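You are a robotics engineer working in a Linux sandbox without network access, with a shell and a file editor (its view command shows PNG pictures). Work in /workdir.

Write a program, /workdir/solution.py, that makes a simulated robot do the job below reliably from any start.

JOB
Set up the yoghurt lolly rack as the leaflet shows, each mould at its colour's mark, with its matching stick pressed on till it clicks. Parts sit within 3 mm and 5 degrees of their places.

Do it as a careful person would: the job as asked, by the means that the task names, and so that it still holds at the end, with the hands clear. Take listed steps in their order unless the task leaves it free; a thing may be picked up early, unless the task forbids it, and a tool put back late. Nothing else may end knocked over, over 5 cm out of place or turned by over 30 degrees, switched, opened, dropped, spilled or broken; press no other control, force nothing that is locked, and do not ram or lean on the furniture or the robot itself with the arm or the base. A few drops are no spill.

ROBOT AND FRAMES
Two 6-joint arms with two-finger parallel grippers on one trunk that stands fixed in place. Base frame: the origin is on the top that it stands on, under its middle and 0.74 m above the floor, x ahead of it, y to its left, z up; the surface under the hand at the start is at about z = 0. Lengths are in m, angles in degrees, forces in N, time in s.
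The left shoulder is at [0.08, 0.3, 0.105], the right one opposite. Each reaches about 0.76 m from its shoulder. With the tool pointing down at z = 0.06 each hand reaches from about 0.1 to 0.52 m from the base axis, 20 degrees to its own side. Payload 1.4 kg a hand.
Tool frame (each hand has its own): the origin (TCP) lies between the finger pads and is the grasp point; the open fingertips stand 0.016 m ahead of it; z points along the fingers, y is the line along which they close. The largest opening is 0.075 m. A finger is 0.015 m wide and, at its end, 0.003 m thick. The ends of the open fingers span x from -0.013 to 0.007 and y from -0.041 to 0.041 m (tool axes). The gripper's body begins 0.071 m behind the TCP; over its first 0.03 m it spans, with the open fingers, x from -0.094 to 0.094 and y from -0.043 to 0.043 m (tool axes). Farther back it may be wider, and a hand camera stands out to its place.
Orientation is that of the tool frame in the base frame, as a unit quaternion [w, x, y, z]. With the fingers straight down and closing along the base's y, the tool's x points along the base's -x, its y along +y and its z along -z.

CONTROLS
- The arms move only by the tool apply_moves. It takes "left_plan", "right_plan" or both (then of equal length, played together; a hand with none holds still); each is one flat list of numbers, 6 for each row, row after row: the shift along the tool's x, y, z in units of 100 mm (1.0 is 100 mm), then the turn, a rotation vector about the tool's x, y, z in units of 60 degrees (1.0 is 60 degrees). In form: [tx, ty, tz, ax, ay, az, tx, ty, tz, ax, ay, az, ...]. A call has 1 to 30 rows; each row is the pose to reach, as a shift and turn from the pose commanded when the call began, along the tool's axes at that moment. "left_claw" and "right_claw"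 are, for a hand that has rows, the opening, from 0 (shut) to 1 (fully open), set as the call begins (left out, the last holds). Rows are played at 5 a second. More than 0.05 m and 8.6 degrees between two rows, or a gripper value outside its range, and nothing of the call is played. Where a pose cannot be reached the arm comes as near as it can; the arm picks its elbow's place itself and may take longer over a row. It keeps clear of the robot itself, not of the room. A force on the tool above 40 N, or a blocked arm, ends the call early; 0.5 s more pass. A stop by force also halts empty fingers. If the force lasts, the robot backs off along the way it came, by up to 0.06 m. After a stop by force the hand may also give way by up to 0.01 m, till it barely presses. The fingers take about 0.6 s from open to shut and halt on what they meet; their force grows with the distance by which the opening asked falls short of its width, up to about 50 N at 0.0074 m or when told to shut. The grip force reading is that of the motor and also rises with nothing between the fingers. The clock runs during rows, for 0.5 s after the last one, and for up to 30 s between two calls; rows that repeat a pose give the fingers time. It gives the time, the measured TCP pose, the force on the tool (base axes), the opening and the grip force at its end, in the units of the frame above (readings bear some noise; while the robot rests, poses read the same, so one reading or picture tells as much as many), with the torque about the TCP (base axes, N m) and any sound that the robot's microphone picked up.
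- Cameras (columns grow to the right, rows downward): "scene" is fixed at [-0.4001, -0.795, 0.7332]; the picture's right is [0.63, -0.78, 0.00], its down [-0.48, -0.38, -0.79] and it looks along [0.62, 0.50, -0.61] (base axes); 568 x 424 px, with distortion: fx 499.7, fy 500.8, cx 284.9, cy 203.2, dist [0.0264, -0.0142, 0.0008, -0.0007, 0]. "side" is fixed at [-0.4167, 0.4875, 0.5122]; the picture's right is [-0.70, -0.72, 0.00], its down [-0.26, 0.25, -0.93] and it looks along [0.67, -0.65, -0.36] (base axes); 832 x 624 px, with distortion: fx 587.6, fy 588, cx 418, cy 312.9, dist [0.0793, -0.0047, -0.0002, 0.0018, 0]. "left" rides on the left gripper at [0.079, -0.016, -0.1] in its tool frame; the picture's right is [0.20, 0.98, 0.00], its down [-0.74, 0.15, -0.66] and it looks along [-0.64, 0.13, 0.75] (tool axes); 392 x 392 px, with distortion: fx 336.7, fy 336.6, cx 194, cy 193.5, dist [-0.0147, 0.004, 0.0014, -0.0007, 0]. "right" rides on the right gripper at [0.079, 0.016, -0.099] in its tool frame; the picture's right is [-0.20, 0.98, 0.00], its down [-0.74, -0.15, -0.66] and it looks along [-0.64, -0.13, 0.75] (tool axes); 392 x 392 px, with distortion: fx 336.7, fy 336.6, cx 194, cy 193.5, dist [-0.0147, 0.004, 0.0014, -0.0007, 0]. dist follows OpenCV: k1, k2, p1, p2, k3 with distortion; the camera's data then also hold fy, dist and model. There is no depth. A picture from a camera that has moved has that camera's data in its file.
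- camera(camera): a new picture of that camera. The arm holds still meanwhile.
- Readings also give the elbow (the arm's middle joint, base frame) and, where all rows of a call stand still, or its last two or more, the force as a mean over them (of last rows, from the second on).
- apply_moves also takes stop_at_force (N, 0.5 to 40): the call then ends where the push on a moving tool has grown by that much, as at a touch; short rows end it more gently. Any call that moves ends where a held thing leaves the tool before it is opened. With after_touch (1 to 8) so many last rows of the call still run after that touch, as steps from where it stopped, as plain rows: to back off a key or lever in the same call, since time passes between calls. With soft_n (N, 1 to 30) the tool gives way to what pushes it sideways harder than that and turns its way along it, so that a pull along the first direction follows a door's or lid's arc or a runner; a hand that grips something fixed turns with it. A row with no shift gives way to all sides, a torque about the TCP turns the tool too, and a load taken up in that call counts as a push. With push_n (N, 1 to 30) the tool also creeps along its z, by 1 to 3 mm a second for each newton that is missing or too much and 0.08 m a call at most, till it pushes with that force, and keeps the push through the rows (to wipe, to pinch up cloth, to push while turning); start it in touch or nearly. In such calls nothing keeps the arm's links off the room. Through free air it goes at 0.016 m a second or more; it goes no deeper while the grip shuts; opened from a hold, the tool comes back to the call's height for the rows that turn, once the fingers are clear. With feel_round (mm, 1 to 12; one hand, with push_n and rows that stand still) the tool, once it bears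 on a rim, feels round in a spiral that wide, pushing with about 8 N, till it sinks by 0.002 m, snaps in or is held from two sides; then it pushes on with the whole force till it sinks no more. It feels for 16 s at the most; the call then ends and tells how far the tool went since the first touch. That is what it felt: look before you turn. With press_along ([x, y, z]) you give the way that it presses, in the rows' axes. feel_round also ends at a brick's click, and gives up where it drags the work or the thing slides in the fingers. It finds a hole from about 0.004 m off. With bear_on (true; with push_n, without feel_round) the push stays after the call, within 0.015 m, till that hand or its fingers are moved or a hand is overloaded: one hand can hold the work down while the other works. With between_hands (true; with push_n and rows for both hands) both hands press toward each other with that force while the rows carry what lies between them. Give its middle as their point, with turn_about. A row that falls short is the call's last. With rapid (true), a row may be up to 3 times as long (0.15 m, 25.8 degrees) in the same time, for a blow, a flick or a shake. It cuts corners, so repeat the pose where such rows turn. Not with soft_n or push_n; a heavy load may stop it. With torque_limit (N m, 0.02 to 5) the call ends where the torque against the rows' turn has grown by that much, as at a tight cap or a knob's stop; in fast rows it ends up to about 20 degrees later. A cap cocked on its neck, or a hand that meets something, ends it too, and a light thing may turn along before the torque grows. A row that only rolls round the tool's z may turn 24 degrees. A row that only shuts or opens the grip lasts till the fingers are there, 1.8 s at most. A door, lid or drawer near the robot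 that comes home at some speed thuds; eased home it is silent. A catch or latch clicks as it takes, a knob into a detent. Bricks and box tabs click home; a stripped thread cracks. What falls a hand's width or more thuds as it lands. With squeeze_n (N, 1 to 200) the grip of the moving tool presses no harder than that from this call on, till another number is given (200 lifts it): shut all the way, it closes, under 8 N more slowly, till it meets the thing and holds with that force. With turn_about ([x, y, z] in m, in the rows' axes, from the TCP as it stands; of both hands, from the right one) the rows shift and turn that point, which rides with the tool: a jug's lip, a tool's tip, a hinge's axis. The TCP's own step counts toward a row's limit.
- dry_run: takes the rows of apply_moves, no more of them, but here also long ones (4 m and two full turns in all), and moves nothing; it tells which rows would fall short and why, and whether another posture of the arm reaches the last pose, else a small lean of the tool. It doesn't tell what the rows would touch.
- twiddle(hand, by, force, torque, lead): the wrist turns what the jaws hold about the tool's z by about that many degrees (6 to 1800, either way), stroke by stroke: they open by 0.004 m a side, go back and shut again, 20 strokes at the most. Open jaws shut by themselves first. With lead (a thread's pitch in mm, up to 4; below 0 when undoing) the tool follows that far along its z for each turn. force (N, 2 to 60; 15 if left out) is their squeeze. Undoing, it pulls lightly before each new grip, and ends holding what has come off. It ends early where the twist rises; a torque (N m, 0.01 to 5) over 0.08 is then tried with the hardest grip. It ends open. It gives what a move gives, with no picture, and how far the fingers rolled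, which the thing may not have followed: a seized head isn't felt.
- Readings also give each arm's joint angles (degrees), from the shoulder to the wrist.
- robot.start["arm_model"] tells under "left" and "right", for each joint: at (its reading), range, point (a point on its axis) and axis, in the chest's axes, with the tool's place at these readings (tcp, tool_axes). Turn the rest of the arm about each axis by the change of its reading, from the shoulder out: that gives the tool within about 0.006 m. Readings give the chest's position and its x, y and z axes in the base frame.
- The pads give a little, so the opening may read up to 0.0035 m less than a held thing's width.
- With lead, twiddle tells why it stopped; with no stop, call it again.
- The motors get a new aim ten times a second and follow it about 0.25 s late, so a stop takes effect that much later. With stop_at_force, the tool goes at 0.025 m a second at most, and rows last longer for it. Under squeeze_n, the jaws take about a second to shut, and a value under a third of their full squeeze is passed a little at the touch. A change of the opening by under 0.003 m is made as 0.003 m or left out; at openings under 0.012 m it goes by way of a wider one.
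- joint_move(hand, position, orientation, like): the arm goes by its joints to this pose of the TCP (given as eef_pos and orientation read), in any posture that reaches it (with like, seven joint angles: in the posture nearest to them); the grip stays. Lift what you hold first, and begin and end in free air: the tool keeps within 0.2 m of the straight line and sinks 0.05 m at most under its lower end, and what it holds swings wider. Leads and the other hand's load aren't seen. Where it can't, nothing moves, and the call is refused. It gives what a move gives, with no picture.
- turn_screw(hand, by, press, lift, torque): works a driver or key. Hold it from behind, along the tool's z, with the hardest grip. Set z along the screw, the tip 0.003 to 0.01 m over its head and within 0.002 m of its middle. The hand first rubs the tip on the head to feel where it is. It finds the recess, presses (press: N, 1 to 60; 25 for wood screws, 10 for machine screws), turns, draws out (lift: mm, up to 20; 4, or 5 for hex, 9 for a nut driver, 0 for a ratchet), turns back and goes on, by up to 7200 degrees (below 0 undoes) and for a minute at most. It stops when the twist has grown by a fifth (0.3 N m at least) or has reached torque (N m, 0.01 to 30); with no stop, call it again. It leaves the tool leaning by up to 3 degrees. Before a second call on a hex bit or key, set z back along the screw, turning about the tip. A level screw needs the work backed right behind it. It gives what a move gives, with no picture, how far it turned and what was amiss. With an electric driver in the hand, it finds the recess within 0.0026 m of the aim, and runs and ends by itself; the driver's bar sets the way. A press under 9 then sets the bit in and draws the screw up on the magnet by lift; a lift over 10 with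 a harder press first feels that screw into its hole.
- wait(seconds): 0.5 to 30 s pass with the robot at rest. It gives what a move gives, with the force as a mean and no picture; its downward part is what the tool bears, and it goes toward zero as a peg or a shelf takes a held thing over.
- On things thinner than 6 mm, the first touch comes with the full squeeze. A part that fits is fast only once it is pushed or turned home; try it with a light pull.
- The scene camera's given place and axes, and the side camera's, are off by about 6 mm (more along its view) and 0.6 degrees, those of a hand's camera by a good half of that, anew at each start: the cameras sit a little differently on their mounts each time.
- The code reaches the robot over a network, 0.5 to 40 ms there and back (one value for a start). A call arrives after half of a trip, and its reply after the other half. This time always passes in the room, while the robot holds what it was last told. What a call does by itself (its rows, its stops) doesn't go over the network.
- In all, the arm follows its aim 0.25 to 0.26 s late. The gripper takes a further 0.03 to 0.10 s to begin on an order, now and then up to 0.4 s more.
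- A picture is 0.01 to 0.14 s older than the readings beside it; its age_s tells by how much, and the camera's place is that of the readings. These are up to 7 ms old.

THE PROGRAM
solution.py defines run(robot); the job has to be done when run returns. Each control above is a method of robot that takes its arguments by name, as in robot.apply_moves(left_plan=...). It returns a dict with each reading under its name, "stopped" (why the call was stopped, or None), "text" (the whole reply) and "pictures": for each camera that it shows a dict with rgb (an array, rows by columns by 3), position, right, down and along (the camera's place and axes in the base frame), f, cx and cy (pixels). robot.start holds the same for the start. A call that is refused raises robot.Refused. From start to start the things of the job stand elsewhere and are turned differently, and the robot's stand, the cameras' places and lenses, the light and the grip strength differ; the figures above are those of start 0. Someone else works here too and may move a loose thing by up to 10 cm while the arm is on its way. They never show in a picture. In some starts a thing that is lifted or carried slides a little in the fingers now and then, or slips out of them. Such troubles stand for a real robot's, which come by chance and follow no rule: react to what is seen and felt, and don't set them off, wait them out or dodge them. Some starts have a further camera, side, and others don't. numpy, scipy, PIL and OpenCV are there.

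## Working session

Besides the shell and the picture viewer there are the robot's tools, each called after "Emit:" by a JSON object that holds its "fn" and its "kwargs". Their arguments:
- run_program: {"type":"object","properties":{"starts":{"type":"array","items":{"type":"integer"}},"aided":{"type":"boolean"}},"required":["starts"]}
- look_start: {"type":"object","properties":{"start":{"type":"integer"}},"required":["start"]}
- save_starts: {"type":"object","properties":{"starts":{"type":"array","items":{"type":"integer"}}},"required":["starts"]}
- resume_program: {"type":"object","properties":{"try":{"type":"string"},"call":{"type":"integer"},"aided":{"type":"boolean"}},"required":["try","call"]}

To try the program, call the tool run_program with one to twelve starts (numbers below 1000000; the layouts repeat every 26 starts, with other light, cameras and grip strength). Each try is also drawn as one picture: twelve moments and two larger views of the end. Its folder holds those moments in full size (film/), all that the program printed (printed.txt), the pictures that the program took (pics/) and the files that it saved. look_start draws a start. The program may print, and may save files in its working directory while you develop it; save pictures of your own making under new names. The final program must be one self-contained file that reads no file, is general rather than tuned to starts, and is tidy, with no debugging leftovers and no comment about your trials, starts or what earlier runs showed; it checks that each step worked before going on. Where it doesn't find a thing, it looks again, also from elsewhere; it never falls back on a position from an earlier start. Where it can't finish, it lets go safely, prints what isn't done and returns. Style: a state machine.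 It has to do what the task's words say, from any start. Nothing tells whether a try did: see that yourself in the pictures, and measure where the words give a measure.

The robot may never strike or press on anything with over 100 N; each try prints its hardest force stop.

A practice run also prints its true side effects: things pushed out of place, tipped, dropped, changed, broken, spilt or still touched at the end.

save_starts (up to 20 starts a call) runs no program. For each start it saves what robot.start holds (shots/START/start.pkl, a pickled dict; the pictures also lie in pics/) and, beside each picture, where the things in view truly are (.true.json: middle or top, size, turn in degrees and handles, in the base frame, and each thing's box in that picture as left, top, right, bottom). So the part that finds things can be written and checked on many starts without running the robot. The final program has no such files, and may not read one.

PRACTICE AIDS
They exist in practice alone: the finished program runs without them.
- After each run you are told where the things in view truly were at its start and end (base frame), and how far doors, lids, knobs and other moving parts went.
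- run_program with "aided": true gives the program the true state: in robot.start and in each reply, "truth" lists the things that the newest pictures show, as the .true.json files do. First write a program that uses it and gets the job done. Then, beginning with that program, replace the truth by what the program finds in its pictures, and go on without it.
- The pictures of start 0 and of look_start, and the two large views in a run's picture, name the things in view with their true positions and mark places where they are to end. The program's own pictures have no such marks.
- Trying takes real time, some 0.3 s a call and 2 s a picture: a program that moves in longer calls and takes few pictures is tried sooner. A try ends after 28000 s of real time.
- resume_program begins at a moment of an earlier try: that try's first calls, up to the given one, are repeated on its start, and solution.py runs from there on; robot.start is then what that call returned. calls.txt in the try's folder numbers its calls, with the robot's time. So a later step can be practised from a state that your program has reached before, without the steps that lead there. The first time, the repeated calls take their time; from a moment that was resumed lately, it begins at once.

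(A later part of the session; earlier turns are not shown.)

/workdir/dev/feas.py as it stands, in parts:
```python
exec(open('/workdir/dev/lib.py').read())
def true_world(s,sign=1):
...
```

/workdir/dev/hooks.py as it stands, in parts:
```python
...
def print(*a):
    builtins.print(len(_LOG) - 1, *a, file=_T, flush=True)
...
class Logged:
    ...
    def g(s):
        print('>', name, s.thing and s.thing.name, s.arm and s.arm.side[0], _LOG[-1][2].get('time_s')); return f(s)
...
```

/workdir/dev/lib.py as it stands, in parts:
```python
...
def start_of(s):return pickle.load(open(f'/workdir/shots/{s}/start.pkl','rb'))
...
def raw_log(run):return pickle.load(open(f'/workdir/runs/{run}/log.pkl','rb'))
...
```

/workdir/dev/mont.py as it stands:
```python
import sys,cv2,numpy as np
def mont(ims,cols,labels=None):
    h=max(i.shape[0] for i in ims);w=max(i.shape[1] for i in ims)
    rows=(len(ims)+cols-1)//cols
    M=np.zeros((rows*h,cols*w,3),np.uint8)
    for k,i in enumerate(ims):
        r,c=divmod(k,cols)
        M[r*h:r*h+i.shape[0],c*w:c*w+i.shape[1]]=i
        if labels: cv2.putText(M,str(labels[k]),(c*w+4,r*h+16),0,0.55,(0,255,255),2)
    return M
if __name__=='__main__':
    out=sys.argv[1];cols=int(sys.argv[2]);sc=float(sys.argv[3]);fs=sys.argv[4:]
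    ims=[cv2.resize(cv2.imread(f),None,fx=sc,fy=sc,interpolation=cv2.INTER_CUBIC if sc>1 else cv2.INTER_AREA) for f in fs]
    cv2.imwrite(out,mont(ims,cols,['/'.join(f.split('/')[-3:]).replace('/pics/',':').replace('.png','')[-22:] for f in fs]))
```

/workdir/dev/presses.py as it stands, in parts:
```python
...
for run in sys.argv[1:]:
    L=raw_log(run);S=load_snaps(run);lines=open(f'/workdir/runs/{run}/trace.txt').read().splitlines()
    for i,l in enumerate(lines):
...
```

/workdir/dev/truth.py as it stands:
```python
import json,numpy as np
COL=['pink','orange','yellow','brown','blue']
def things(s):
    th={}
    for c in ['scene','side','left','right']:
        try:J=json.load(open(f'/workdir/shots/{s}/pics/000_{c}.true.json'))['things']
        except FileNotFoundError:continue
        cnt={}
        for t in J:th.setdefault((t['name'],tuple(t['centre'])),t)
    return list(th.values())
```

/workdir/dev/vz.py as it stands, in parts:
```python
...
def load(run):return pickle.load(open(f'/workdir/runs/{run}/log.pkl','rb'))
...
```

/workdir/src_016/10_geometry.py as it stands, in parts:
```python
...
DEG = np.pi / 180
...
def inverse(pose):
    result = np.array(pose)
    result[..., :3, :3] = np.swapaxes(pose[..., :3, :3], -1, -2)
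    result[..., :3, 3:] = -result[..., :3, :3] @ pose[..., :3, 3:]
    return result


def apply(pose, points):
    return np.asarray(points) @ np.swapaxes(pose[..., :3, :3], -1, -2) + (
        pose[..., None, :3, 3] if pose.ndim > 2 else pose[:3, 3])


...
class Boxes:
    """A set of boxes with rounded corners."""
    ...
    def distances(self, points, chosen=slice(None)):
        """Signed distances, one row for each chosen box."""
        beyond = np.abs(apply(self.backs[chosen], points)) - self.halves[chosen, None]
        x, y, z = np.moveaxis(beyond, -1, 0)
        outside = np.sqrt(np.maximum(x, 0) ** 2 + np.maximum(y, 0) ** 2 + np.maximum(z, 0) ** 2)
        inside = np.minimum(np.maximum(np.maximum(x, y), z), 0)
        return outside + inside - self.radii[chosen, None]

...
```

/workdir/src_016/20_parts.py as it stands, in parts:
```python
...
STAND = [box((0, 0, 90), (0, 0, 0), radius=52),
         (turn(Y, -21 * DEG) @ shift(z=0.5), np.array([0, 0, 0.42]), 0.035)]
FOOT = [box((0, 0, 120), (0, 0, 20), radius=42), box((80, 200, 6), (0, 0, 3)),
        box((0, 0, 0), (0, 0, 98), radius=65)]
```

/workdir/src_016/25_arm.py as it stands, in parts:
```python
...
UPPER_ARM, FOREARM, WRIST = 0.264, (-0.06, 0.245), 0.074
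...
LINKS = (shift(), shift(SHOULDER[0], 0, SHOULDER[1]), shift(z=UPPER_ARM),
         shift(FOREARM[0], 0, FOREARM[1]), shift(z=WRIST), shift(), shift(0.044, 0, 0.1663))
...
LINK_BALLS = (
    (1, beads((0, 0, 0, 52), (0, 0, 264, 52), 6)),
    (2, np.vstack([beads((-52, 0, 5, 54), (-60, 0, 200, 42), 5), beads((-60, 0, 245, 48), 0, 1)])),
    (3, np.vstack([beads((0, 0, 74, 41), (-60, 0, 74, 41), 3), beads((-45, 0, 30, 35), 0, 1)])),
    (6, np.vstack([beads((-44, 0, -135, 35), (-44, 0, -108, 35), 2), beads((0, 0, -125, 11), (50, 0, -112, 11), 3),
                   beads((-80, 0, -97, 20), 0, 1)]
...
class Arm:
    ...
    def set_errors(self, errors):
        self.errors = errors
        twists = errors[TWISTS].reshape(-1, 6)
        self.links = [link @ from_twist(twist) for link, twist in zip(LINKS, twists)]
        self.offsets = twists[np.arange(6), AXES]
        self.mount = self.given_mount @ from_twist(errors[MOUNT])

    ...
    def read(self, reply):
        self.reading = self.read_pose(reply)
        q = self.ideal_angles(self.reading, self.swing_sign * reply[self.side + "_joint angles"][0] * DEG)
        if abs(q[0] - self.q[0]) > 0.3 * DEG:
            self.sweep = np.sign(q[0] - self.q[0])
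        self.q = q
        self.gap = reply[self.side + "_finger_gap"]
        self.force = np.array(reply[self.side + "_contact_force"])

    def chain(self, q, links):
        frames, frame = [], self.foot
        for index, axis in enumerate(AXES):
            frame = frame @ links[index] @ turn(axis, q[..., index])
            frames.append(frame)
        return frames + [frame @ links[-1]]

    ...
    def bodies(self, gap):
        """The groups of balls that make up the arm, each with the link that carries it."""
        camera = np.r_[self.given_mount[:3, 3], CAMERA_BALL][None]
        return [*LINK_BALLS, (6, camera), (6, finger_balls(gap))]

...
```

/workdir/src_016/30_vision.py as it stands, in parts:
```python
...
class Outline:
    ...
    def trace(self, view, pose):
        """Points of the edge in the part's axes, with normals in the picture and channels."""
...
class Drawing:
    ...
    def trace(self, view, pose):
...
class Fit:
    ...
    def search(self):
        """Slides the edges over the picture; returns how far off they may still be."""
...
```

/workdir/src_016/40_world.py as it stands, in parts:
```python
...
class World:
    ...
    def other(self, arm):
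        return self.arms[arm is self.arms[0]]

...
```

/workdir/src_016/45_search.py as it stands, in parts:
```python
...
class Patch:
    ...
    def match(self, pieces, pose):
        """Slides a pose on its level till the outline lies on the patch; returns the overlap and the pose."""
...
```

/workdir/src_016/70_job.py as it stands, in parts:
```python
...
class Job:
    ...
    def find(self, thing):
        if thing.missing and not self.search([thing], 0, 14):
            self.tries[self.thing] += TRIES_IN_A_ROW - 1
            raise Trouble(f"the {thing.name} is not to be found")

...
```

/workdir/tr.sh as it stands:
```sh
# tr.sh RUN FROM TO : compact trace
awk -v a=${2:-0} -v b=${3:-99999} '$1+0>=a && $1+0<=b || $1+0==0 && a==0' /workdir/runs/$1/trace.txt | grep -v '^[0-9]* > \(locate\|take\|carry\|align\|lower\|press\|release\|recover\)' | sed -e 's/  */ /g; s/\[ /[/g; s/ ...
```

View /workdir/runs/016_start15/film.png

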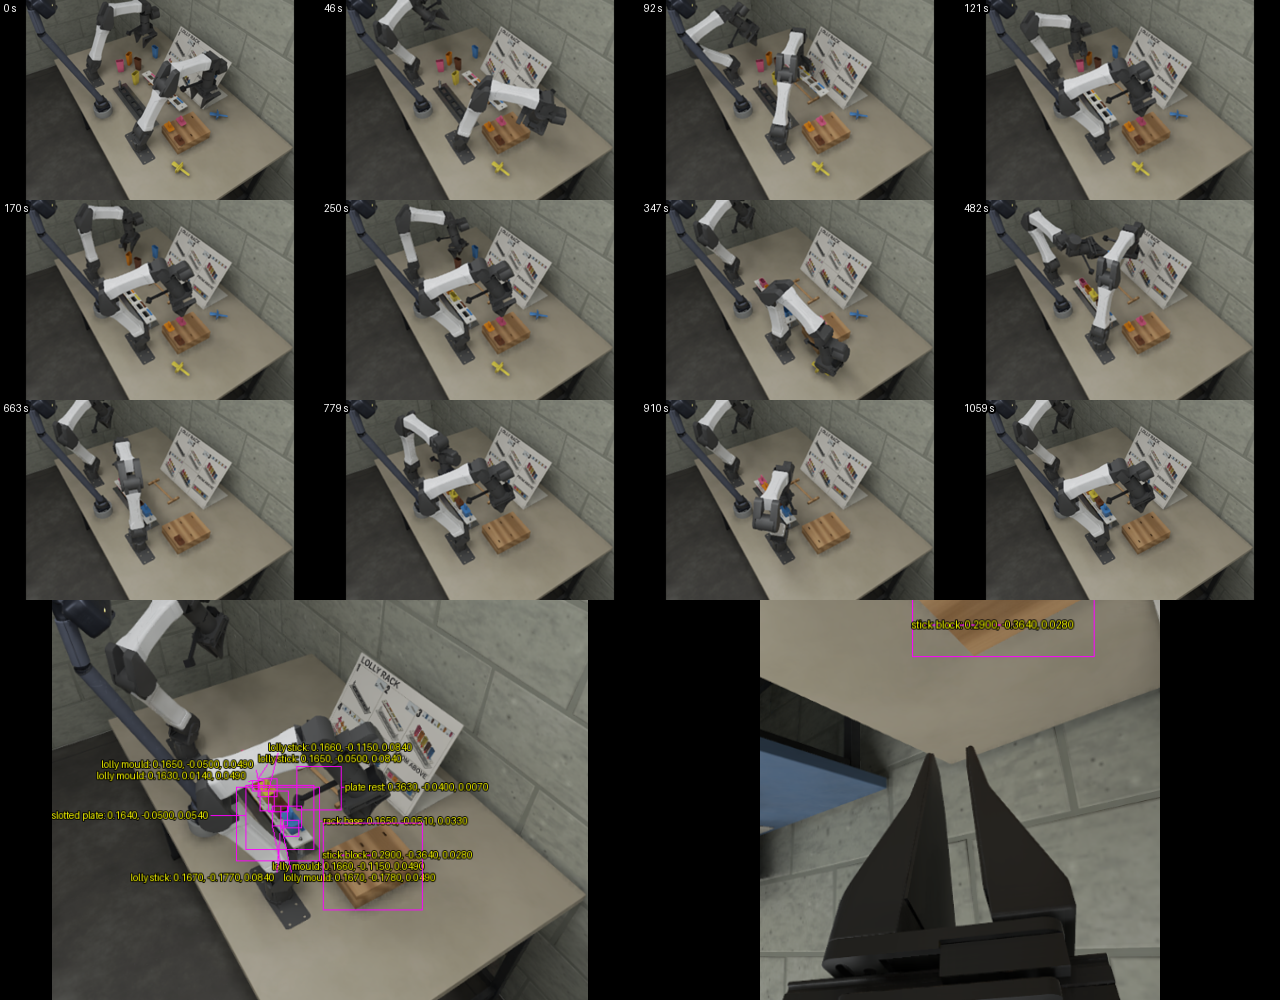

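```bash
cd /workdir && cat dev/lib.py | head -60; cat > dev/summ.py <<'E'
exec(open('/workdir/dev/lib.py').read())
import re,collections
for run in sys.argv[1:]:
    L=raw_log(run);lines=open(f'/workdir/runs/{run}/trace.txt').read().splitlines()
    heard=[(i,str(r.get('heard'))) for i,(n,k,r) in enumerate(L) if r.get('heard')]
    print('==',run,'t=%d'%L[-1][2].get('time_s',0),'calls',len(L),'heard',' '.join(f'{i}:{h}' for i,h in heard))
    st=collections.Counter(re.sub(r'[\d.]+','#',str(r.get('stopped')))[:50] for n,k,r in L if r.get('stopped'))
    mf=max((np.linalg.norm(r[s+'_contact_force']),i) for i,(n,k,r) in enumerate(L) for s in('left','right') if s+'_contact_force' in r)
    print('   stops',dict(st),'max force %.0f at %d'%mf)
    for l in lines:
        if re.match(r'\d+ (\w+: |in hand search|Not done|Traceback|> ease|> loosen)',l) or re.search(r'rests .* False \w+$',l) and False:print('  ',l[:140])
    seq=[]
    for l in lines:
        m=re.match(r'(\d+) (\w+) (\w+) rests (.*) (\w+) (\w+) (\w+)$',l)
        if m:seq.append(f"{m[1]}{m[2][:2]}{m[3][0].upper()}{'' if m[6]=='True' else '-'}")
        m=re.match(r'(\d+) plate rests',l)
        if m:seq.append(m[1]+'P')
    print('  ',' '.join(seq))
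E
python dev/summ.py 016_start{2,6,7,9,15,4} 2>&1 || true; python dev/summ.py 016_start2 016_start6 016_start7 016_start9 016_start15 016_start4 >/dev/null
```

```text
import os;os.environ["OPENBLAS_NUM_THREADS"]="1"
import glob,sys,pickle,json,time
sys.path.insert(0,'/workdir/dev')
for _f in sorted(glob.glob('/workdir/src/*.py')):exec(compile(open(_f).read(),_f,'exec'))
from mont import mont
from truth import things as true_things
np.set_printoptions(precision=3,suppress=True,linewidth=170)
U=np.array([1/DEG]*3+[1000]*3)
def start_of(s):return pickle.load(open(f'/workdir/shots/{s}/start.pkl','rb'))
def bgr(view,k=2,gain=1.3):return cv2.resize(np.clip(view.image[...,::-1]*gain,0,255).astype(np.uint8),None,fx=k,fy=k,interpolation=cv2.INTER_CUBIC)
def dots(im,uv,k=2,col=(0,255,0),r=1):
    for u in np.clip(uv,-999,2999):cv2.circle(im,tuple(np.round((u+.5)*k-.5).astype(int).tolist()),r,col,-1)
def fproj(c,P):
    Xc=apply(inverse(camera_pose(c)),P);z=np.maximum(Xc[:,2],1e-3);x=Xc[:,0]/z;y=Xc[:,1]/z
    k1,k2,p1,p2,k3=c['dist'];r=np.minimum(x*x+y*y,1.5);g=1+k1*r+k2*r*r
    return np.c_[c['f']*x*g+c['cx'],c['fy']*y*g+c['cy']],z
def boxedges(im,c,boxes,k,col):
    for pose,h,r in boxes:
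        V=np.array(list(itertools.product((-1,1),repeat=3)))*(np.minimum(h,1)+r)
        for i in range(8):
            for b in(1,2,4):
                if not i&b:
                    uv,z=fproj(c,apply(pose,np.linspace(V[i],V[i|b],10)))
                    if (z>.05).all():cv2.polylines(im,[np.round(np.clip(uv,-3000,3000)*k).astype(np.int32)],False,col,1,cv2.LINE_AA)
def true_pose(t):
    n=t['name'];yaw=t['yaw']*DEG;x,y,z=t['centre']
    if n=='leaflet':return flat(x,y,yaw)@shift(y=-.0965)
    if n=='slotted plate':return flat(x,y,yaw,z-.004)
    if n=='lolly mould' and t['tilt']<20:return flat(x,y,yaw,z-.0425)
    if n=='lolly stick' and t['tilt']<20:return flat(x,y,yaw,z+.0075)
    if n in('lolly mould','lolly stick'):return None
    return flat(x,y,yaw)
def replay(run):
    "yields (reply with readings, side, picture)"
    last=None
    for tag,r in pickle.load(open(f'/workdir/runs/{run}/log.pkl','rb')):
        if tag[0]!='pic':last=r
        elif tag[1] in('left','right') and last:yield last,tag[1],r['pictures'][tag[1]]
NAMES={'plate':'slotted plate','base':'rack base','block':'stick block','leaflet':'leaflet','mould':'lolly mould','stick':'lolly stick'}
def centre_of(th):
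    c={'mould':(0,0,.0425),'stick':(0,0,-.008),'plate':(0,0,.004),'base':(0,0,.033),'block':(0,0,.028),'leaflet':(0,.0965,.133)}[th.kind];return apply(th.pose,c)
def compare(w,T):
    "errors of the located things against truth, after removing the common shift"
    out=[];pairs=[]
    for th in w.things:
        if th.kind=='rest':continue
        if not th.place:out.append(f'{th.name}:MISSING');continue
        c=centre_of(th);t=min([t for t in T if t['name']==NAMES[th.kind]],key=lambda t:np.linalg.norm(c-t['centre']));pairs.append((th,c,t))
    if not pairs:return ' '.join(out)
    A=np.array([np.r_[c[:2],1] for _,c,_ in pairs]);B=np.array([t['centre'][:2] for _,_,t in pairs]);k=np.linalg.norm(A[:,:2]-B,axis=1)<.04
    M=cv2.estimateAffinePartial2D(A[k,:2],B[k],method=cv2.LMEDS)[0] if k.sum()>2 else np.eye(3)[:2]
    for (th,c,t),a,b in zip(pairs,A,B):
        e=np.r_[M@a-b,c[2]-t['centre'][2]]*1000;yaw=(heading(th.pose)/DEG+np.degrees(np.arctan2(M[1,0],M[0,0]))-t['yaw']+90)%180-90;tilt=np.degrees(np.arccos(th.pose[2,2]))-t['tilt']
        if np.linalg.norm(e)>4 or abs(yaw)>5 or abs(tilt)>6:out.append(f"{th.name}:{e.round(0)} yaw{yaw:.0f} tilt{tilt:.0f}/{t['tilt']}")
    return f'shift {np.median(A[:,:2]-B,0).round(3)} scale {np.hypot(*M[0,:2]):.3f} '+' '.join(out)
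def load_log(run):
    L=pickle.load(open(f'/workdir/runs/{run}/log.pkl','rb'))
    for n,k,r in L[1:]:
        for p in r['pictures'].values():p['rgb']=cv2.imdecode(p['rgb'],1)
    return L
== 016_start2 t=719 calls 526 heard 303:snap 375:snap 445:snap 481:snap 515:snap
   stops {'stopped in row # (right hand): the force on the to': 2} max force 11 at 481
   163 > ease yellow mould r None
   235 > ease blue mould r None
   243 > ease blue mould r None
   251 > ease blue mould r None
   73P 106piM 138orM 176yeM 206brM 264blM 309orS 339yeS- 381yeS 413brS- 451brS 487piS 521blS
== 016_start6 t=736 calls 534 heard 348:snap 406:snap 443:snap 482:snap 521:snap
   stops {} max force 35 at 326
   231 reach: the right arm fell short
   236 reach: the right arm fell short
   341 > loosen orange stick r 486.3
   62P 94piM 126orM 159yeM 195brM 229blM- 269blM 332orS- 354orS 412brS 449piS 488yeS 527blS
== 016_start7 t=1042 calls 706 heard 365:snap 425:snap 495:snap 533:snap 695:snap
   stops {'stopped in row # (left hand): the force on the too': 1} max force 12 at 695
   129 > ease pink mould l None
   259 > ease blue mould r None
   266 > ease blue mould r None
   274 > ease blue mould r None
   282 > ease blue mould r None
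   290 > ease blue mould r None
   563 take: the hand met something on its way to the brown stick
   576 take: the hand met something on its way to the brown stick
   589 take: the hand met something on its way to the brown stick
   603 take: the hand met something on its way to the brown stick
   616 take: the hand met something on its way to the brown stick
   654 reach: the brown stick is not where it was
   104P 142piM 172orM 203yeM 233brM 295blM- 325blM 371orS 431yeS 459blS- 501blS 539piS 701brS
== 016_start9 t=802 calls 597 heard 329:snap 410:snap 500:snap 552:snap 584:snap
   stops {'stopped in row # (left hand): the force on the too': 8} max force 35 at 549
   181 > ease brown mould l None
   189 > ease brown mould l None
   197 > ease brown mould l None
   205 > ease brown mould l None
   213 > ease brown mould l None
   342 reach: the orange stick is not where it was
   63P 94piM 122orM 153yeM 218brM- 249brM 283blM 335piS 378orS- 416orS 447brS- 508brS 555yeS 590blS
== 016_start15 t=1059 calls 790 heard 307:snap 400:snap 439:snap 477:snap 515:snap
   stops {} max force 22 at 376
   217 > ease blue mould l None
   392 > loosen blue stick r 555.8
   538 > loosen brown stick l 755.1
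   565 > loosen orange stick l 782.3
   592 > loosen orange stick r 815.3
   619 > loosen yellow stick l 848.7
   645 > loosen blue stick r 880.6
   669 > loosen blue stick r 904.4
   670 in hand search blue stick False
   691 > loosen orange stick r 929.4
   717 > loosen orange stick l 963.7
   740 > loosen orange stick r 993.0
   765 > loosen yellow stick r 1017.4
   60P 93piM 124orM 156yeM 189brM 230blM 259yeS- 313yeS 382blS- 406blS 445piS 483orS 521brS 556brS 582orS- 609orS- 636yeS- 661blS- 683blS 706orS- 730orS- 757orS 780yeS
== 016_start4 t=771 calls 572 heard 288:snap 331:snap 412:snap 454:snap 561:snap
   stops {'stopped in row # (left hand): the force on the too': 2} max force 18 at 387
   226 take: the hand met something on its way to the orange stick
   239 take: the hand met something on its way to the orange stick
   252 take: the hand met something on its way to the orange stick
   402 > loosen pink stick l 547.0
   470 take: the hand met something on its way to the orange stick
   483 take: the hand met something on its way to the orange stick
   497 take: the hand met something on its way to the orange stick
   62P 94piM 124orM 155yeM 186brM 215blM 294brS 337blS 393piS- 418piS 460yeS 532orS- 567orS
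```

```bash
cd /workdir && sh tr.sh 016_start15 505 660 | grep -v " press " | head -70; cat dev/calls.py
```

```text
521 brownS rests [0.5 0.9 0 -1 -0.4 1.9] True True False
521 > inspect brownS r
527 followed plate [0 0 0 0.3 -6.2 0.1] 0.78 0.78
527 inspect ['orangeS', 'yellowS', 'brownS', 'blueS'] [(np.float64(5.0), np.int64(0)), (np.float64(9.5), 0), (np.float64(8.9), 0), (np.float64(9.2), 0
527 plan 0.2 left [-1 0 27.] [0.3 0 -1.] 8 skew 0 [0.14 -0.12 0.09]
528 > reach brownS l 743.0
538 brownS taken [-0.4 -0.1 0.2 -1.6 1 0.8] gap 7.0 True
538 > loosen brownS l 755.1
556 brownS rests [-0.8 -0.2 0.1 -0.3 3.1 2.3] True True False
556 plan 0.2 left [-1 0 27.] [0.2 0 -1.] 8 skew 0 [0.14 0.01 0.09]
556 > reach orangeS l
565 orangeS taken [-0.1 0.2 0.1 -0.1 0.5 -0.1] gap 7.0 True
565 > loosen orangeS l 782.3
582 orangeS rests [2 -1.7 -0.1 -0.9 -1.9 8.1] True False False
582 plan 0.3 right [1 0 27.] [-0.2 0 -1.] 8 skew 0 [0.14 0.01 0.09]
583 > reach orangeS r 803.3
592 orangeS taken [-1.1 0.1 0 -0.2 3.1 0.5] gap 7.0 True
592 > loosen orangeS r 815.3
609 orangeS rests [6.2 0.3 -0.2 1.1 -0.1 9.] True False False
609 plan 0.2 left [1 0 27.] [-0.2 0 -1.] 8 skew 0 [0.14 -0.06 0.09]
610 > reach yellowS l 836.3
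613 followed yellowS [-0.8 1 -3.5 0.6 -3 1.] 0.77 0.88
615 followed yellowS [1.2 -0.8 3.4 0.6 2.2 0.4] 0.85 0.87
619 yellowS taken [0 -0.2 0.3 -0.4 1.3 -0.7] gap 7.0 True
619 > loosen yellowS l 848.7
636 yellowS rests [-0.2 1.3 0.1 0.4 1.2 9.6] True False False
636 plan 0.8 right [-1 0 27.] [0.3 0 -1.] 8 skew 0 [0.14 -0.18 0.09]
637 > reach blueS r 869.4
640 followed yellowS [-11.9 -0.4 -1.2 -5.3 -0.4 -3.1] 0.39 0.91
645 blueS taken [0 -0.3 -0.1 -0.4 0.3 -0.1] gap 7.0 True
645 > loosen blueS r 880.6
exec(open('/workdir/dev/lib.py').read())
L=raw_log(sys.argv[1]);a,b=map(int,sys.argv[2:4])
for i in range(a,b+1):
    n,k,r=L[i]
    if n=='camera':
        if len(sys.argv)>4:print(i,'cam',[(t['name'][6:],t['centre'],t['yaw'],t['tilt']) for t in r.get('truth',[]) if sys.argv[4] in t['name'] and (len(sys.argv)<6 or np.linalg.norm(np.array(t['centre'])[:2]-np.array(eval(sys.argv[5])))<.05)])
        continue
    s='left' if 'left_plan' in k else 'right'
    print(i,s[0],len(k[s+'_plan'])//6,{x:(round(y,2) if np.isscalar(y) else '') for x,y in k.items() if 'plan' not in x},np.round(np.array(r[s+'_eef_pos'])*1000,1),'F',np.array(r[s+'_contact_force']),'gap',round(r[s+'_finger_gap']*1000,1),(r['stopped'] or '')[:17],r.get('heard') or '')
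```

```bash
cd /workdir && sh tr.sh 016_start4 215 290 | grep -v " press " | head -40; python dev/calls.py 016_start4 222 227; sh tr.sh 016_start7 540 600 | grep -v " press " | head -20; python dev/calls.py 016_start7 559 564
```

```text
215 blueM rests [0.5 -0.5 0.5 0.4 -1.2 -0.1] False True False
215 plan 7.0 right [-22 12 -1.] [0.3 -1 0.] 10 skew 0 True
216 > reach orangeS r 322.9
226 take: the hand met something on its way to the orangeS
229 plan 6.4 right [-25 11 -1.] [0.5 -0.8 0.] 10 skew 4 True
229 > reach orangeS r 338.5
239 take: the hand met something on its way to the orangeS
242 plan 7.6 right [-25 11 -1.] [0.5 -0.8 0.] 10 skew 7 True
242 > reach orangeS r 351.1
252 take: the hand met something on its way to the orangeS
255 plan 2.8 right [0 6 30.] [0 -1 -0.3] 21 skew 0 [0.28 0.02 0.09]
255 > reach brownS r 365.1
264 brownS taken [0.3 -0.2 -0.3 0.1 -0.9 0.2] gap 20.8 True
267 first look [0.7 -0.2 0.7 -0.2 0.1 -0.4] (np.int64(44), np.float64(0.93))
267 plan 2.4 right [0 6 30.] [0 -1 -0.3] 21 skew 0 [0.28 0.02 0.09]
222 r 4 {} [ 125.8 -229.7   59.7] F [-1.9  1.1  0.3] gap 24.3  
223 r 4 {} [ 125.8 -229.7   59.7] F [ 0.6  1.1 -0.2] gap 24.3  
224 r 4 {} [ 125.8 -229.7   59.7] F [-1.3  0.4 -0.2] gap 24.3  
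225 r 4 {} [ 125.8 -229.7   59.7] F [-1.   0.9  0.4] gap 24.3  
226 r 6 {'stop_at_force': 10} [ 125.8 -229.7   59.7] F [-1.6  0.5  0. ] gap 24.3  
227 r 2 {'squeeze_n': 200, 'right_claw': 0.32} [ 125.8 -229.7   59.7] F [-0.3  0.9  0.6] gap 24.3  
551 found brownS [0.105 -0.469 0.015] up 0.28
551 plan 4.1 right [0 2 26.] [0 -0.6 -0.8] 21 skew 0 [0.26 -0.25 0.09]
551 > reach brownS r
563 take: the hand met something on its way to the brownS
566 plan 5.3 right [0 2 26.] [0 -0.6 -0.8] 21 skew 0 [0.26 -0.25 0.09]
566 > reach brownS r 834.6
576 take: the hand met something on its way to the brownS
579 plan 6.4 right [0 2 26.] [0 -0.6 -0.8] 21 skew 0 [0.26 -0.25 0.09]
579 > reach brownS r 849.0
589 take: the hand met something on its way to the brownS
592 plan 6.5 right [0 1 27.] [0 -0.4 -0.9] 21 skew 0 True
592 > reach brownS r 863.6
559 r 4 {} [  69.7 -449.3   62.7] F [ 0.8  0.1 -0.9] gap 35.0  
560 r 4 {} [  69.4 -449.6   62.9] F [0.7 0.1 0.5] gap 35.0  
561 r 4 {} [  69.4 -449.6   62.9] F [0.4 0.7 0. ] gap 35.0  
562 r 4 {} [  69.4 -449.6   62.9] F [-0.1  1.  -0.8] gap 35.0  
563 r 6 {'stop_at_force': 10} [  69.4 -449.6   62.9] F [1.  0.7 0. ] gap 35.0  
564 r 2 {'squeeze_n': 200, 'right_claw': 0.47} [  69.4 -449.6   62.9] F [-0.1 -0.1  0.2] gap 35.0  
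```

```bash
cd /workdir && sed -n 60,200p dev/lib.py; python - <<'E'
exec(open('/workdir/dev/lib.py').read())
for run,ids in(('016_start4',(220,221,222,226)),('016_start7',(557,558,559,563)),('016_start6',(230,231,236))):
    L=raw_log(run)
    for i in ids:
        n,k,r=L[i]
        if n=='camera':print(i,'cam');continue
        t=r['text'];print(run,i,r['right_joint angles'],t[:t.find('time_s')][:600])
E
```

```text
    return L
def views_of(run,w=None):
    L=load_log(run);w=w or World(L[0][2]);V=[]
    for n,k,r in L[1:]:
        if n=='camera':
            a=w.arms[k['camera']=='right'];V.append(w.add_view(r['pictures'][a.side],a))
        else:
            for a in w.arms:
                if a.side+'_plan' in k:a.read(r)
    return w,V
def overlay(w,v,k=1.0):
    im=bgr(v,k)
    for th in w.things:
        if (th.place or th.holder) and th.model:
            Z=inverse(v.pose)@th.pose
            if apply(Z,th.model.corners)[:,2].max()>.05:
                P=apply(Z,th.model.trace(v,Z)[0]);P=P[P[:,2]>.03];dots(im,v.project(P),k,(0,255,0) if any(p is th.place for p,_,_ in v.sightings) else(0,0,255),0)
    return im
def load_snaps(run):return {s['call']:s for s in pickle.load(open(f'/workdir/runs/{run}/snap.pkl','rb'))}
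def raw_log(run):return pickle.load(open(f'/workdir/runs/{run}/log.pkl','rb'))
def picture_at(L,i):
    (side,p),=L[i][2]['pictures'].items();return side,{**p,'rgb':cv2.imdecode(p['rgb'],1) if p['rgb'].ndim<3 else p['rgb']}
def world_at(L,s):
    "a world like the snapshot's, and the snapshot's view"
    w=World(L[0][2]);side,p=picture_at(L,s['call']);arm=w.arms[side=='right']
    for a,e,q in zip(w.arms,s['errors'],s['q']):a.set_errors(e);a.q=q
    for t in w.things:
        d=s['things'].get(t.name)
        if d and d['held']:w.take(t,arm,GRASPS[t.kind][0],d['grip'])
        elif d:w.put(t,d['pose'],spread(.3,.5));t.misses=3*d['lost'];t.fitted=d['fitted']
    w.covariance[:110,:110]*=1e-4;arm.gap=s['gap'];v=View(p,arm,w.other(arm).boxes());v.pose=s['camera'];v.cover_gripper();w.mask_wood(v);return w,v
def show(run,calls,cols=4,k=1.0,out='a'):
    L=raw_log(run);S=load_snaps(run);ims=[]
    calls=[c for c in calls if c in S]
    for c in calls:
        s=S[c];w,v=world_at(L,s);im=bgr(v,k,1.15);y=32
        for f in s['fits']:
            dots(im,f['pixels'].astype(float),k,(0,255,0) if f['good'] else(0,0,255),1 if k>1.2 else 0)
            if s['things'][f['name']]['held'] or not f['good']:cv2.putText(im,'%s n%d s%.2f !%.1f'%(f['name'],f['count'],f['share'],f['surprise']),(2,y),0,.4,(255,0,255),1);y+=13
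        ims.append(im)
    cv2.imwrite(f'/workdir/tmp/{out}.png',mont(ims,cols,calls))
016_start4 220 [80.4, -16.1, 0.0, 139.7, 78.4, 94.2, -68.3] 
221 cam
016_start4 222 [80.4, -16.1, 0.0, 139.7, 78.4, 94.2, -68.3] 
016_start4 226 [80.4, -16.1, 0.0, 139.7, 78.4, 94.2, -68.3] 
016_start7 557 [-139.6, -10.5, 0.0, 145.3, 69.2, 58.8, 62.3] 
558 cam
016_start7 559 [-139.5, -10.4, 0.0, 145.5, 68.9, 58.7, 62.6] 
016_start7 563 [-139.5, -10.4, 0.0, 145.5, 68.9, 58.7, 62.6] 
016_start6 230 [-86.6, -53.3, 0.0, 154.6, 29.7, 63.5, -23.5] 
016_start6 231 [-86.6, -53.3, 0.0, 154.6, 29.7, 63.5, -23.5] 
016_start6 236 [-86.6, -53.3, 0.0, 154.6, 29.7, 63.5, -23.5] 
```

```bash
cd /workdir && python - <<'E'
exec(open('/workdir/dev/lib.py').read())
import re
for run,ids in(('016_start4',(217,218,220,222,226)),('016_start7',(556,557,559,563)),('016_start6',(229,230,231,232,236))):
    L=raw_log(run)
    for i in ids:
        n,k,r=L[i]
        if n=='camera':print(i,'cam');continue
        t=[l for l in r['text'].splitlines() if not re.match(r'(left_|right_|time_s|chest)',l)];print(run,i,' | '.join(t)[:420])
E
cat dev/selfc.py | head -30
```

```text
016_start4 217 right joints allow a turn about the tool's z of: [120.0, -120.0]
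016_start4 218 right joints allow a turn about the tool's z of: [180.0, -10.0]
016_start4 220 right joints allow a turn about the tool's z of: [0.0, -10.0]
016_start4 222 right hand out of reach, approached as far as the arm can: row 1 (row 1: the arm would meet the robot's body; short by 0.006 m and 0.0 degrees) | right joints allow a turn about the tool's z of: [0.0, -10.0]
016_start4 226 right hand out of reach, approached as far as the arm can: row 1 (row 1: the arm would meet the robot's body; short by 0.007 m and 0.0 degrees) | right joints allow a turn about the tool's z of: [0.0, -10.0]
556 cam
016_start7 557 right hand out of reach, approached as far as the arm can: row 3 (row 3: the arm would meet the robot's body; short by 0.01 m and 0.0 degrees) | right joints allow a turn about the tool's z of: [10.0, -80.0]
016_start7 559 right hand out of reach, approached as far as the arm can: row 1 (row 1: the arm would meet the robot's body; short by 0.007 m and 0.0 degrees) | right joints allow a turn about the tool's z of: [10.0, -80.0]
016_start7 563 right hand out of reach, approached as far as the arm can: row 1 (row 1: the arm would meet the robot's body; short by 0.007 m and 0.0 degrees) | right joints allow a turn about the tool's z of: [10.0, -80.0]
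229 cam
016_start6 230 right joints allow a turn about the tool's z of: [0.0, -100.0]
016_start6 231 right hand out of reach, approached as far as the arm can: row 1 (row 1: the arm would meet the robot's body; short by 0.02 m and 1.0 degrees) | right joints allow a turn about the tool's z of: [0.0, -100.0]
016_start6 232 right joints allow a turn about the tool's z of: [0.0, -100.0]
016_start6 236 right hand out of reach, approached as far as the arm can: row 1 (row 1: the arm would meet the robot's body; short by 0.019 m and 3.0 degrees) | right joints allow a turn about the tool's z of: [0.0, -100.0]
exec(open('/workdir/dev/lib.py').read())
import re,collections
D=pickle.load(open('/workdir/runs/015_start0/dry.pkl','rb'));w=World(start_of(0));a=w.arms[1];a.set_errors(np.zeros(55))
good=[];bad=[];C=collections.Counter()
for l,t in D:
    m=re.search(r'\(row (\d+): ([^;]*); short by ([\d.]+)',t)
    C[m[2] if m else t[:30]]+=1
    if not m:good+=list(l[12:])
    elif 'body' in m[2]:k=int(m[1])-1;bad.append((l[k-1],l[k],float(m[3])));good+=list(l[max(k-6,0):k-1])
print(C)
def parts(q):
    F=a.chain(q,LINKS);out={}
    groups={'fore':(2,LINK_BALLS[1][1][3:]),'wrist':LINK_BALLS[2],'body':LINK_BALLS[3],'cam':a.bodies(.02)[-2],'fing':a.bodies(.02)[-1]}
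    for n,(link,b) in groups.items():
        P=apply(F[link],b[:,:3]);x,y,z=np.moveaxis(apply(inverse(F[1]),P),-1,0)
        if link>2:out[n+'-upper']=(np.sqrt(x*x+y*y+(z-np.clip(z,0,UPPER_ARM))**2)-b[:,3]).min(1)
        x,y,z=np.moveaxis(apply(inverse(a.foot),P),-1,0);out[n+'-foot']=(np.sqrt(x*x+y*y+(z-np.clip(z,0,.07))**2)-b[:,3]).min(1)
        out[n+'-stand']=np.array([(Boxes(STAND).distances(p)-b[:,3]).min() for p in P])
    return out
G=parts(np.array(good));B=parts(np.array([b[1] for b in bad]));A=parts(np.array([b[0] for b in bad]))
lim={k:G[k].min() for k in G};print({k:(round(1000*v),round(1000*np.percentile(G[k],1))) for k,v in lim.items()})
ex=np.array([B[k]-lim[k] for k in G]);who=ex.argmin(0);keys=list(G)
for i,k in enumerate(keys):
    if (who==i).any():print(k,(who==i).sum(),np.percentile(B[k][who==i]*1000,[0,25,50,75,90,100]).round(0))
P=parts(np.array([[5.5,-46.7,139.4,39.4,-6,3.5],[-5.5,-46.7,139.4,39.4,-6,-3.5]])*DEG);print({k:(v*1000).round(0) for k,v in P.items() if v[0]<.1})

T={'upper':.045,'foot':.075,'stand':.02}
un=np.array([B[k]-T[k.split('-')[1]] for k in B]).min(0)>0;print(un.sum(),len(un))
for i in np.flatnonzero(un)[:45]:
    q=bad[i][1];F=a.chain(q,LINKS);print((q/DEG).round(0),bad[i][2],'elbow',F[2][:3,3].round(2),'tcp',F[6][:3,3].round(2),'cam',(F[6]@a.given_mount)[:3,3].round(2),min((round(B[k][i]*1000),k) for k in B))
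```

```bash
cd /workdir && cat > dev/selfc2.py <<'E'
exec(open('/workdir/dev/lib.py').read())
import re
def parts(a,q,gap):
    F=a.chain(q,LINKS);out={}
    groups={'fore':(2,LINK_BALLS[1][1][3:]),'wrist':LINK_BALLS[2],'body':LINK_BALLS[3],'cam':a.bodies(gap)[-2],'fing':a.bodies(gap)[-1]}
    for n,(link,b) in groups.items():
        P=apply(F[link],b[:,:3]);x,y,z=np.moveaxis(apply(inverse(F[1]),P),-1,0)
        if link>2:out[n+'-upper']=(np.sqrt(x*x+y*y+(z-np.clip(z,0,UPPER_ARM))**2)-b[:,3]).min()
        x,y,z=np.moveaxis(apply(inverse(a.foot),P),-1,0);out[n+'-foot']=(np.sqrt(x*x+y*y+(z-np.clip(z,0,.07))**2)-b[:,3]).min()
        out[n+'-stand']=(Boxes(STAND).distances(P)-b[:,3]).min()
        out[n+'-FOOT']=(Boxes([(a.foot@p,h,r) for p,h,r in FOOT]).distances(P)-b[:,3]).min()
    return out
if __name__=='__main__':
  for run in sys.argv[1:]:
    L=raw_log(run);w=World(L[0][2]);last=None
    for i,(n,k,r) in enumerate(L):
        if n!='apply_moves':continue
        a=w.arms['right_plan' in k];a.read(r)
        m=re.search(r'\(row (\d+): ([^;]*); short by ([\d.]+) m and ([\d.]+)',r['text'])
        if m and (last is None or np.abs(last-a.q).max()>.05):
            last=a.q;P=parts(a,a.q,a.gap);o=w.other(a)
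            print(run,i,a.side[0],m[2][-22:],m[3],(a.q/DEG).round(0),'gap%d'%(a.gap*1000),{k:round(v*1000) for k,v in sorted(P.items(),key=lambda kv:kv[1]-{'upper':.045,'foot':.075,'stand':.02,'FOOT':.01}[kv[0].split('-')[1]])[:4]},'other %d'%(1000*a.distances(a.q[None],o,o.q[None])[0]))
E
python dev/selfc2.py 016_start2 016_start6 016_start7 016_start9 016_start15 016_start4 014_start1 014_start2
```

```text
016_start6 224 r  meet the robot's body 0.005 [-82. -48. 157.  21. -23. -20.] gap46 {'cam-foot': 85, 'cam-FOOT': 23, 'cam-upper': 71, 'body-FOOT': 49} other 243
016_start6 226 r  meet the robot's body 0.006 [-87. -53. 155.  30. -26. -23.] gap53 {'cam-FOOT': 5, 'cam-foot': 70, 'cam-upper': 51, 'body-FOOT': 35} other 232
016_start7 258 r  meet the robot's body 0.006 [-11. -33. 137.  51.  -8. -10.] gap47 {'cam-FOOT': -2, 'cam-upper': 42, 'cam-foot': 81, 'body-FOOT': 45} other 420
016_start7 287 r  meet the robot's body 0.004 [-14. -35. 137.  50. -12. -11.] gap47 {'cam-FOOT': 0, 'cam-upper': 45, 'cam-foot': 83, 'body-FOOT': 47} other 412
016_start7 557 r  meet the robot's body 0.01 [-140.  -11.  145.   69.  -31.   62.] gap35 {'body-FOOT': 19, 'body-foot': 87, 'fing-foot': 91, 'fing-FOOT': 27} other 335
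016_start7 599 r  meet the robot's body 0.007 [-128.  -18.  144.   76.  -45. -106.] gap35 {'body-FOOT': 14, 'body-foot': 87, 'fing-FOOT': 23, 'body-upper': 59} other 306
016_start7 605 r (1 is at the shoulder) 0.009 [-133.  -16.  140.   83.  -44. -106.] gap35 {'body-FOOT': 16, 'fing-FOOT': 20, 'body-upper': 61, 'cam-foot': 93} other 315
016_start7 612 r  meet the robot's body 0.007 [-106.  -30.  143.   67.  -30.  -78.] gap35 {'body-FOOT': 19, 'fing-FOOT': 26, 'body-upper': 63, 'cam-FOOT': 29} other 269
016_start7 656 r (1 is at the shoulder) 0.007 [ 21.  -8. 145. -89. -80.  15.] gap48 {'wrist-upper': 154, 'fore-FOOT': 119, 'fore-foot': 201, 'wrist-FOOT': 160} other 52
016_start4 222 r  meet the robot's body 0.006 [ 80. -16. 140.  78.   4. -68.] gap24 {'fing-foot': 76, 'fing-FOOT': 14, 'body-FOOT': 16, 'body-upper': 59} other 289
016_start4 233 r  meet the robot's body 0.013 [ 95.  -3. 137.  80.  11. -49.] gap24 {'fing-foot': 78, 'fing-FOOT': 17, 'body-FOOT': 25, 'wrist-stand': 37} other 250
016_start4 466 r  meet the robot's body 0.005 [ 80. -16. 140.  78.   5. -68.] gap24 {'fing-foot': 78, 'fing-FOOT': 16, 'body-FOOT': 17, 'body-upper': 59} other 289
016_start4 479 r  meet the robot's body 0.004 [ 60. -17. 140.  76.  -4. -78.] gap24 {'fing-foot': 78, 'body-FOOT': 16, 'fing-FOOT': 17, 'body-upper': 60} other 333
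016_start4 491 l  meet the robot's body 0.01 [-87.  25. 102.   9. -24. -43.] gap24 {'cam-stand': 57, 'body-stand': 71, 'fore-stand': 88, 'wrist-stand': 106} other 18
014_start2 576 r  meet the robot's body 0.003 [ -6. -47. 139.  39.  -6.  -4.] gap20 {'cam-FOOT': 19, 'cam-upper': 63, 'cam-foot': 100, 'body-FOOT': 59} other 427
014_start2 817 r  meet the robot's body 0.004 [ 11. -46. 142.  37.  15.   8.] gap20 {'cam-FOOT': 20, 'cam-upper': 64, 'cam-foot': 98, 'body-FOOT': 53} other 412
```

```bash
cd /workdir && cat > dev/selfc3.py <<'E'
exec(open('/workdir/dev/selfc2.py').read().split("if __name__")[0])
G=[];B=[]
for run in sys.argv[1:]:
    L=raw_log(run);w=World(L[0][2]);last=None
    for i,(n,k,r) in enumerate(L):
        if n!='apply_moves':continue
        a=w.arms['right_plan' in k];a.read(r)
        bad='out of reach' in r['text']
        if not bad and (last is None or np.abs(last-a.q).max()>.03):
            last=a.q;G.append((run,i,a.q,a.gap,parts(a,a.q,a.gap)))
for k in('cam-FOOT','body-FOOT','fing-FOOT','cam-upper','body-upper','body-stand','cam-stand'):
    s=sorted(G,key=lambda g:g[4][k])[:14];print(k,' '.join('%d(%s:%d)'%(g[4][k]*1000,g[0][9:],g[1]) for g in s))
D=pickle.load(open('/workdir/runs/015_start0/dry.pkl','rb'));w=World(start_of(0));a=w.arms[1];a.set_errors(np.zeros(55))
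good=[];bad=[]
for l,t in D:
    m=re.search(r'\(row (\d+): ([^;]*); short by ([\d.]+)',t)
    if not m:good+=list(l[12:])
    elif 'body' in m[2]:k=int(m[1])-1;bad.append(l[k]);good+=list(l[max(k-6,0):k-1])
PG=[parts(a,q,.075) for q in good];PB=[parts(a,q,.075) for q in bad];print(len(PG),len(PB),L[0][2].keys())
for k in('cam-FOOT','body-FOOT','fing-FOOT','cam-upper','body-upper','fing-upper'):print(k,np.sort([p[k]*1000 for p in PG])[[0,1,2,5,10,20,40]].round(0))
pickle.dump((good,bad,G),open('/workdir/tmp/selfc.pkl','wb'))
E
python dev/selfc3.py 016_start2 016_start6 016_start7 016_start9 016_start15 016_start4 014_start1 014_start2
```

```text
cam-FOOT 0(7:291) 0(1:434) 1(7:252) 4(1:436) 4(7:292) 4(6:230) 4(7:275) 4(7:265) 5(1:433) 5(6:240) 6(7:262) 12(1:431) 12(15:668) 18(7:626)
body-FOOT 13(7:597) 15(4:484) 16(4:220) 16(7:606) 16(4:464) 18(7:610) 18(7:590) 19(7:564) 19(7:577) 22(4:477) 23(9:355) 24(4:240) 26(9:357) 26(4:253)
fing-FOOT 14(4:220) 15(4:464) 16(4:244) 16(4:240) 17(4:484) 17(4:231) 18(4:253) 19(4:475) 19(4:477) 19(7:626) 20(7:606) 21(4:228) 22(7:597) 23(4:472)
cam-upper 43(7:291) 44(1:434) 45(7:252) 46(7:292) 46(1:433) 46(1:436) 49(7:265) 49(7:275) 50(1:431) 50(6:240) 50(7:262) 51(6:230) 54(15:668) 58(15:667)
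body-upper 58(4:220) 59(7:597) 59(4:464) 59(4:484) 60(7:606) 62(4:240) 63(7:610) 63(4:253) 65(7:590) 65(4:244) 65(4:477) 65(7:564) 65(7:577) 68(9:355)
body-stand 9(2:344) 13(2:346) 19(2:348) 21(15:687) 22(2:350) 25(15:689) 28(15:690) 45(15:685) 45(15:703) 47(9:344) 48(4:291) 49(9:341) 51(15:694) 54(2:341)
cam-stand 19(9:344) 23(9:341) 26(9:345) 34(9:339) 38(4:499) 40(2:62) 57(4:498) 67(4:500) 73(1:144) 78(4:489) 81(1:142) 83(2:334) 86(1:140) 89(2:324)
4200 228 dict_keys(['stopped', 'text', 'time_s', 'left_eef_pos', 'left_orientation', 'left_contact_force', 'left_ft_torque', 'left_finger_gap', 'left_grasp_force', 'left_joint angles', 'left_elbow', 'right_eef_pos', 'right_orientation', 'right_contact_force', 'right_ft_torque', 'right_finger_gap', 'right_grasp_force', 'right_joint angles', 'right_elbow', 'chest position', 'chest axes', 'truth', 'pictures', 'arm_model'])
cam-FOOT [-13. -11. -11. -10.  -9.  -8.  -4.]
body-FOOT [-16. -16. -15. -13. -12.  -8.  -5.]
fing-FOOT [-25. -24. -24. -23. -21. -18. -16.]
cam-upper [24. 27. 28. 29. 30. 31. 33.]
body-upper [36. 37. 37. 38. 38. 40. 42.]
fing-upper [23. 26. 26. 27. 29. 32. 34.]
```

```bash
cd /workdir && ls dev runs | tr '\n' ' '; ls runs/015_start0; cat > dev/selfc4.py <<'E'
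exec(open('/workdir/dev/selfc2.py').read().split("if __name__")[0])
good,bad,G=pickle.load(open('/workdir/tmp/selfc.pkl','rb'));good=np.array(good);bad=np.array(bad)
w=World(start_of(0));a=w.arms[1];a.set_errors(np.zeros(55))
for q in np.array([[80,-16,140,78,4,-68],[95,-3,137,80,11,-49],[-140,-11,145,69,-31,62],[-82,-48,157,21,-23,-20],[-106,-30,143,67,-30,-78]])*DEG:
    print((q/DEG).round(0))
    for name,S in(('good',good),('bad',bad)):
        S=np.vstack([S,S*[1,1,1,1,-1,-1]]);d=np.linalg.norm(((S-q)*[0,.3,.4,.25,.18,.1]),axis=1)
        for i in np.argsort(d)[:2]:P=parts(a,S[i],.075);print('  ',name,(S[i]/DEG).round(0),round(d[i]*1000),{k:round(P[k]*1000) for k in('body-FOOT','fing-FOOT','cam-FOOT','body-upper')})
E
python dev/selfc4.py; grep -l dry_run dev/*.py
```

```text
dev: blk.py c1.py c2.py c3.py c4.py c5.py c6.py c7.py calls.py col2.py colstat.py dry.py e1.py e2.py e3.py ed.py edge0.py explib.py f1.py fake.py feas.py feas2.py feas3.py g1.py g2.py held.py hooks.py jq.py kin.py lay.py lib.py lint.py mont.py presses.py prof.py rerun.py resnap.py selfc.py selfc2.py selfc3.py show.py sil.py skew.py slots.py snap.py stiff.py stiff2.py summ.py t1.py t10.py t11.py t12.py t13.py t14.py t15.py t16.py t2.py t3.py t4.py t5.py t6.py t7.py t8.py t9.py top.py topmap.py truth.py vz.py x_body.py x_dry.py x_stiff.py x_survey.py  runs: 003_start9 004_start0 005_start0 006_start15 006_start21 006_start4 007_start21 007_start4 008_start0 008_start10 008_start11 008_start3 009_start0 009_start4 010_start1 010_start2 010_start4 010_start5 011_start2 012_start2 013_start2 014_start1 014_start2 015_start0 016_start15 016_start2 016_start4 016_start6 016_start7 016_start9 calls.txt
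dry.pkl
film
film.png
pics
printed.txt
shots.pkl
solution.py
[ 80. -16. 140.  78.   4. -68.]
   good [-97. -13. 139.  77.  10. -61.] 28 {'body-FOOT': 21, 'fing-FOOT': -1, 'cam-FOOT': 72, 'body-upper': 63}
   good [-99. -13. 140.  77.  11. -62.] 28 {'body-FOOT': 18, 'fing-FOOT': -3, 'cam-FOOT': 72, 'body-upper': 61}
   bad [-37. -17. 141.  80.  13. -65.] 30 {'body-FOOT': 11, 'fing-FOOT': -13, 'cam-FOOT': 78, 'body-upper': 53}
   bad [ 16. -14. 143.  78.  -3. -67.] 34 {'body-FOOT': -3, 'fing-FOOT': -32, 'cam-FOOT': 43, 'body-upper': 39}
[ 95.  -3. 137.  80.  11. -49.]
   good [ 59.  -6. 139.  75.  20. -35.] 47 {'body-FOOT': 20, 'fing-FOOT': 0, 'cam-FOOT': 50, 'body-upper': 63}
   good [ 56.  -7. 137.  75.  19. -33.] 47 {'body-FOOT': 28, 'fing-FOOT': 7, 'cam-FOOT': 50, 'body-upper': 70}
   bad [-86.  -9. 141.  72.  13. -65.] 63 {'body-FOOT': 21, 'fing-FOOT': 5, 'cam-FOOT': 78, 'body-upper': 66}
   bad [ 35.   8. 138.  83.  20. -58.] 67 {'body-FOOT': 24, 'fing-FOOT': -1, 'cam-FOOT': 97, 'body-upper': 64}
[-140.  -11.  145.   69.  -31.   62.]
   good [ -5.  -4. 144.  73. -25.  60.] 44 {'body-FOOT': 16, 'fing-FOOT': 0, 'cam-FOOT': 106, 'body-upper': 62}
   good [ -5.  -4. 144.  73. -26.  60.] 44 {'body-FOOT': 14, 'fing-FOOT': -1, 'cam-FOOT': 106, 'body-upper': 60}
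   bad [-86.  -9. 141.  72. -13.  65.] 64 {'body-FOOT': 21, 'fing-FOOT': 5, 'cam-FOOT': 100, 'body-upper': 66}
   bad [101.  -3. 141.  67. -20.  73.] 68 {'body-FOOT': 39, 'fing-FOOT': 24, 'cam-FOOT': 127, 'body-upper': 84}
[-82. -48. 157.  21. -23. -20.]
   good [ 88. -41. 153.  17. -18. -22.] 54 {'body-FOOT': 75, 'fing-FOOT': 125, 'cam-FOOT': 47, 'body-upper': 119}
   good [ 85. -40. 151.  18. -17. -21.] 60 {'body-FOOT': 75, 'fing-FOOT': 126, 'cam-FOOT': 46, 'body-upper': 120}
   bad [ 92. -41. 155.  14. -19. -23.] 51 {'body-FOOT': 74, 'fing-FOOT': 122, 'cam-FOOT': 49, 'body-upper': 119}
   bad [ 99. -38. 150.  24. -12. -51.] 99 {'body-FOOT': 103, 'fing-FOOT': 109, 'cam-FOOT': 78, 'body-upper': 148}
[-106.  -30.  143.   67.  -30.  -78.]
   good [  4. -25. 137.  69. -34. -39.] 86 {'body-FOOT': 27, 'fing-FOOT': 53, 'cam-FOOT': -20, 'body-upper': 70}
   good [-68. -21. 142.  56. -12. -65.] 92 {'body-FOOT': 47, 'fing-FOOT': 23, 'cam-FOOT': 53, 'body-upper': 91}
   bad [  4. -25. 140.  68. -37. -41.] 76 {'body-FOOT': 16, 'fing-FOOT': 45, 'cam-FOOT': -31, 'body-upper': 60}
   bad [  4. -33. 138.  83. -21. -67.] 88 {'body-FOOT': 13, 'fing-FOOT': -18, 'cam-FOOT': 18, 'body-upper': 53}
dev/x_body.py
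dev/x_dry.py
```

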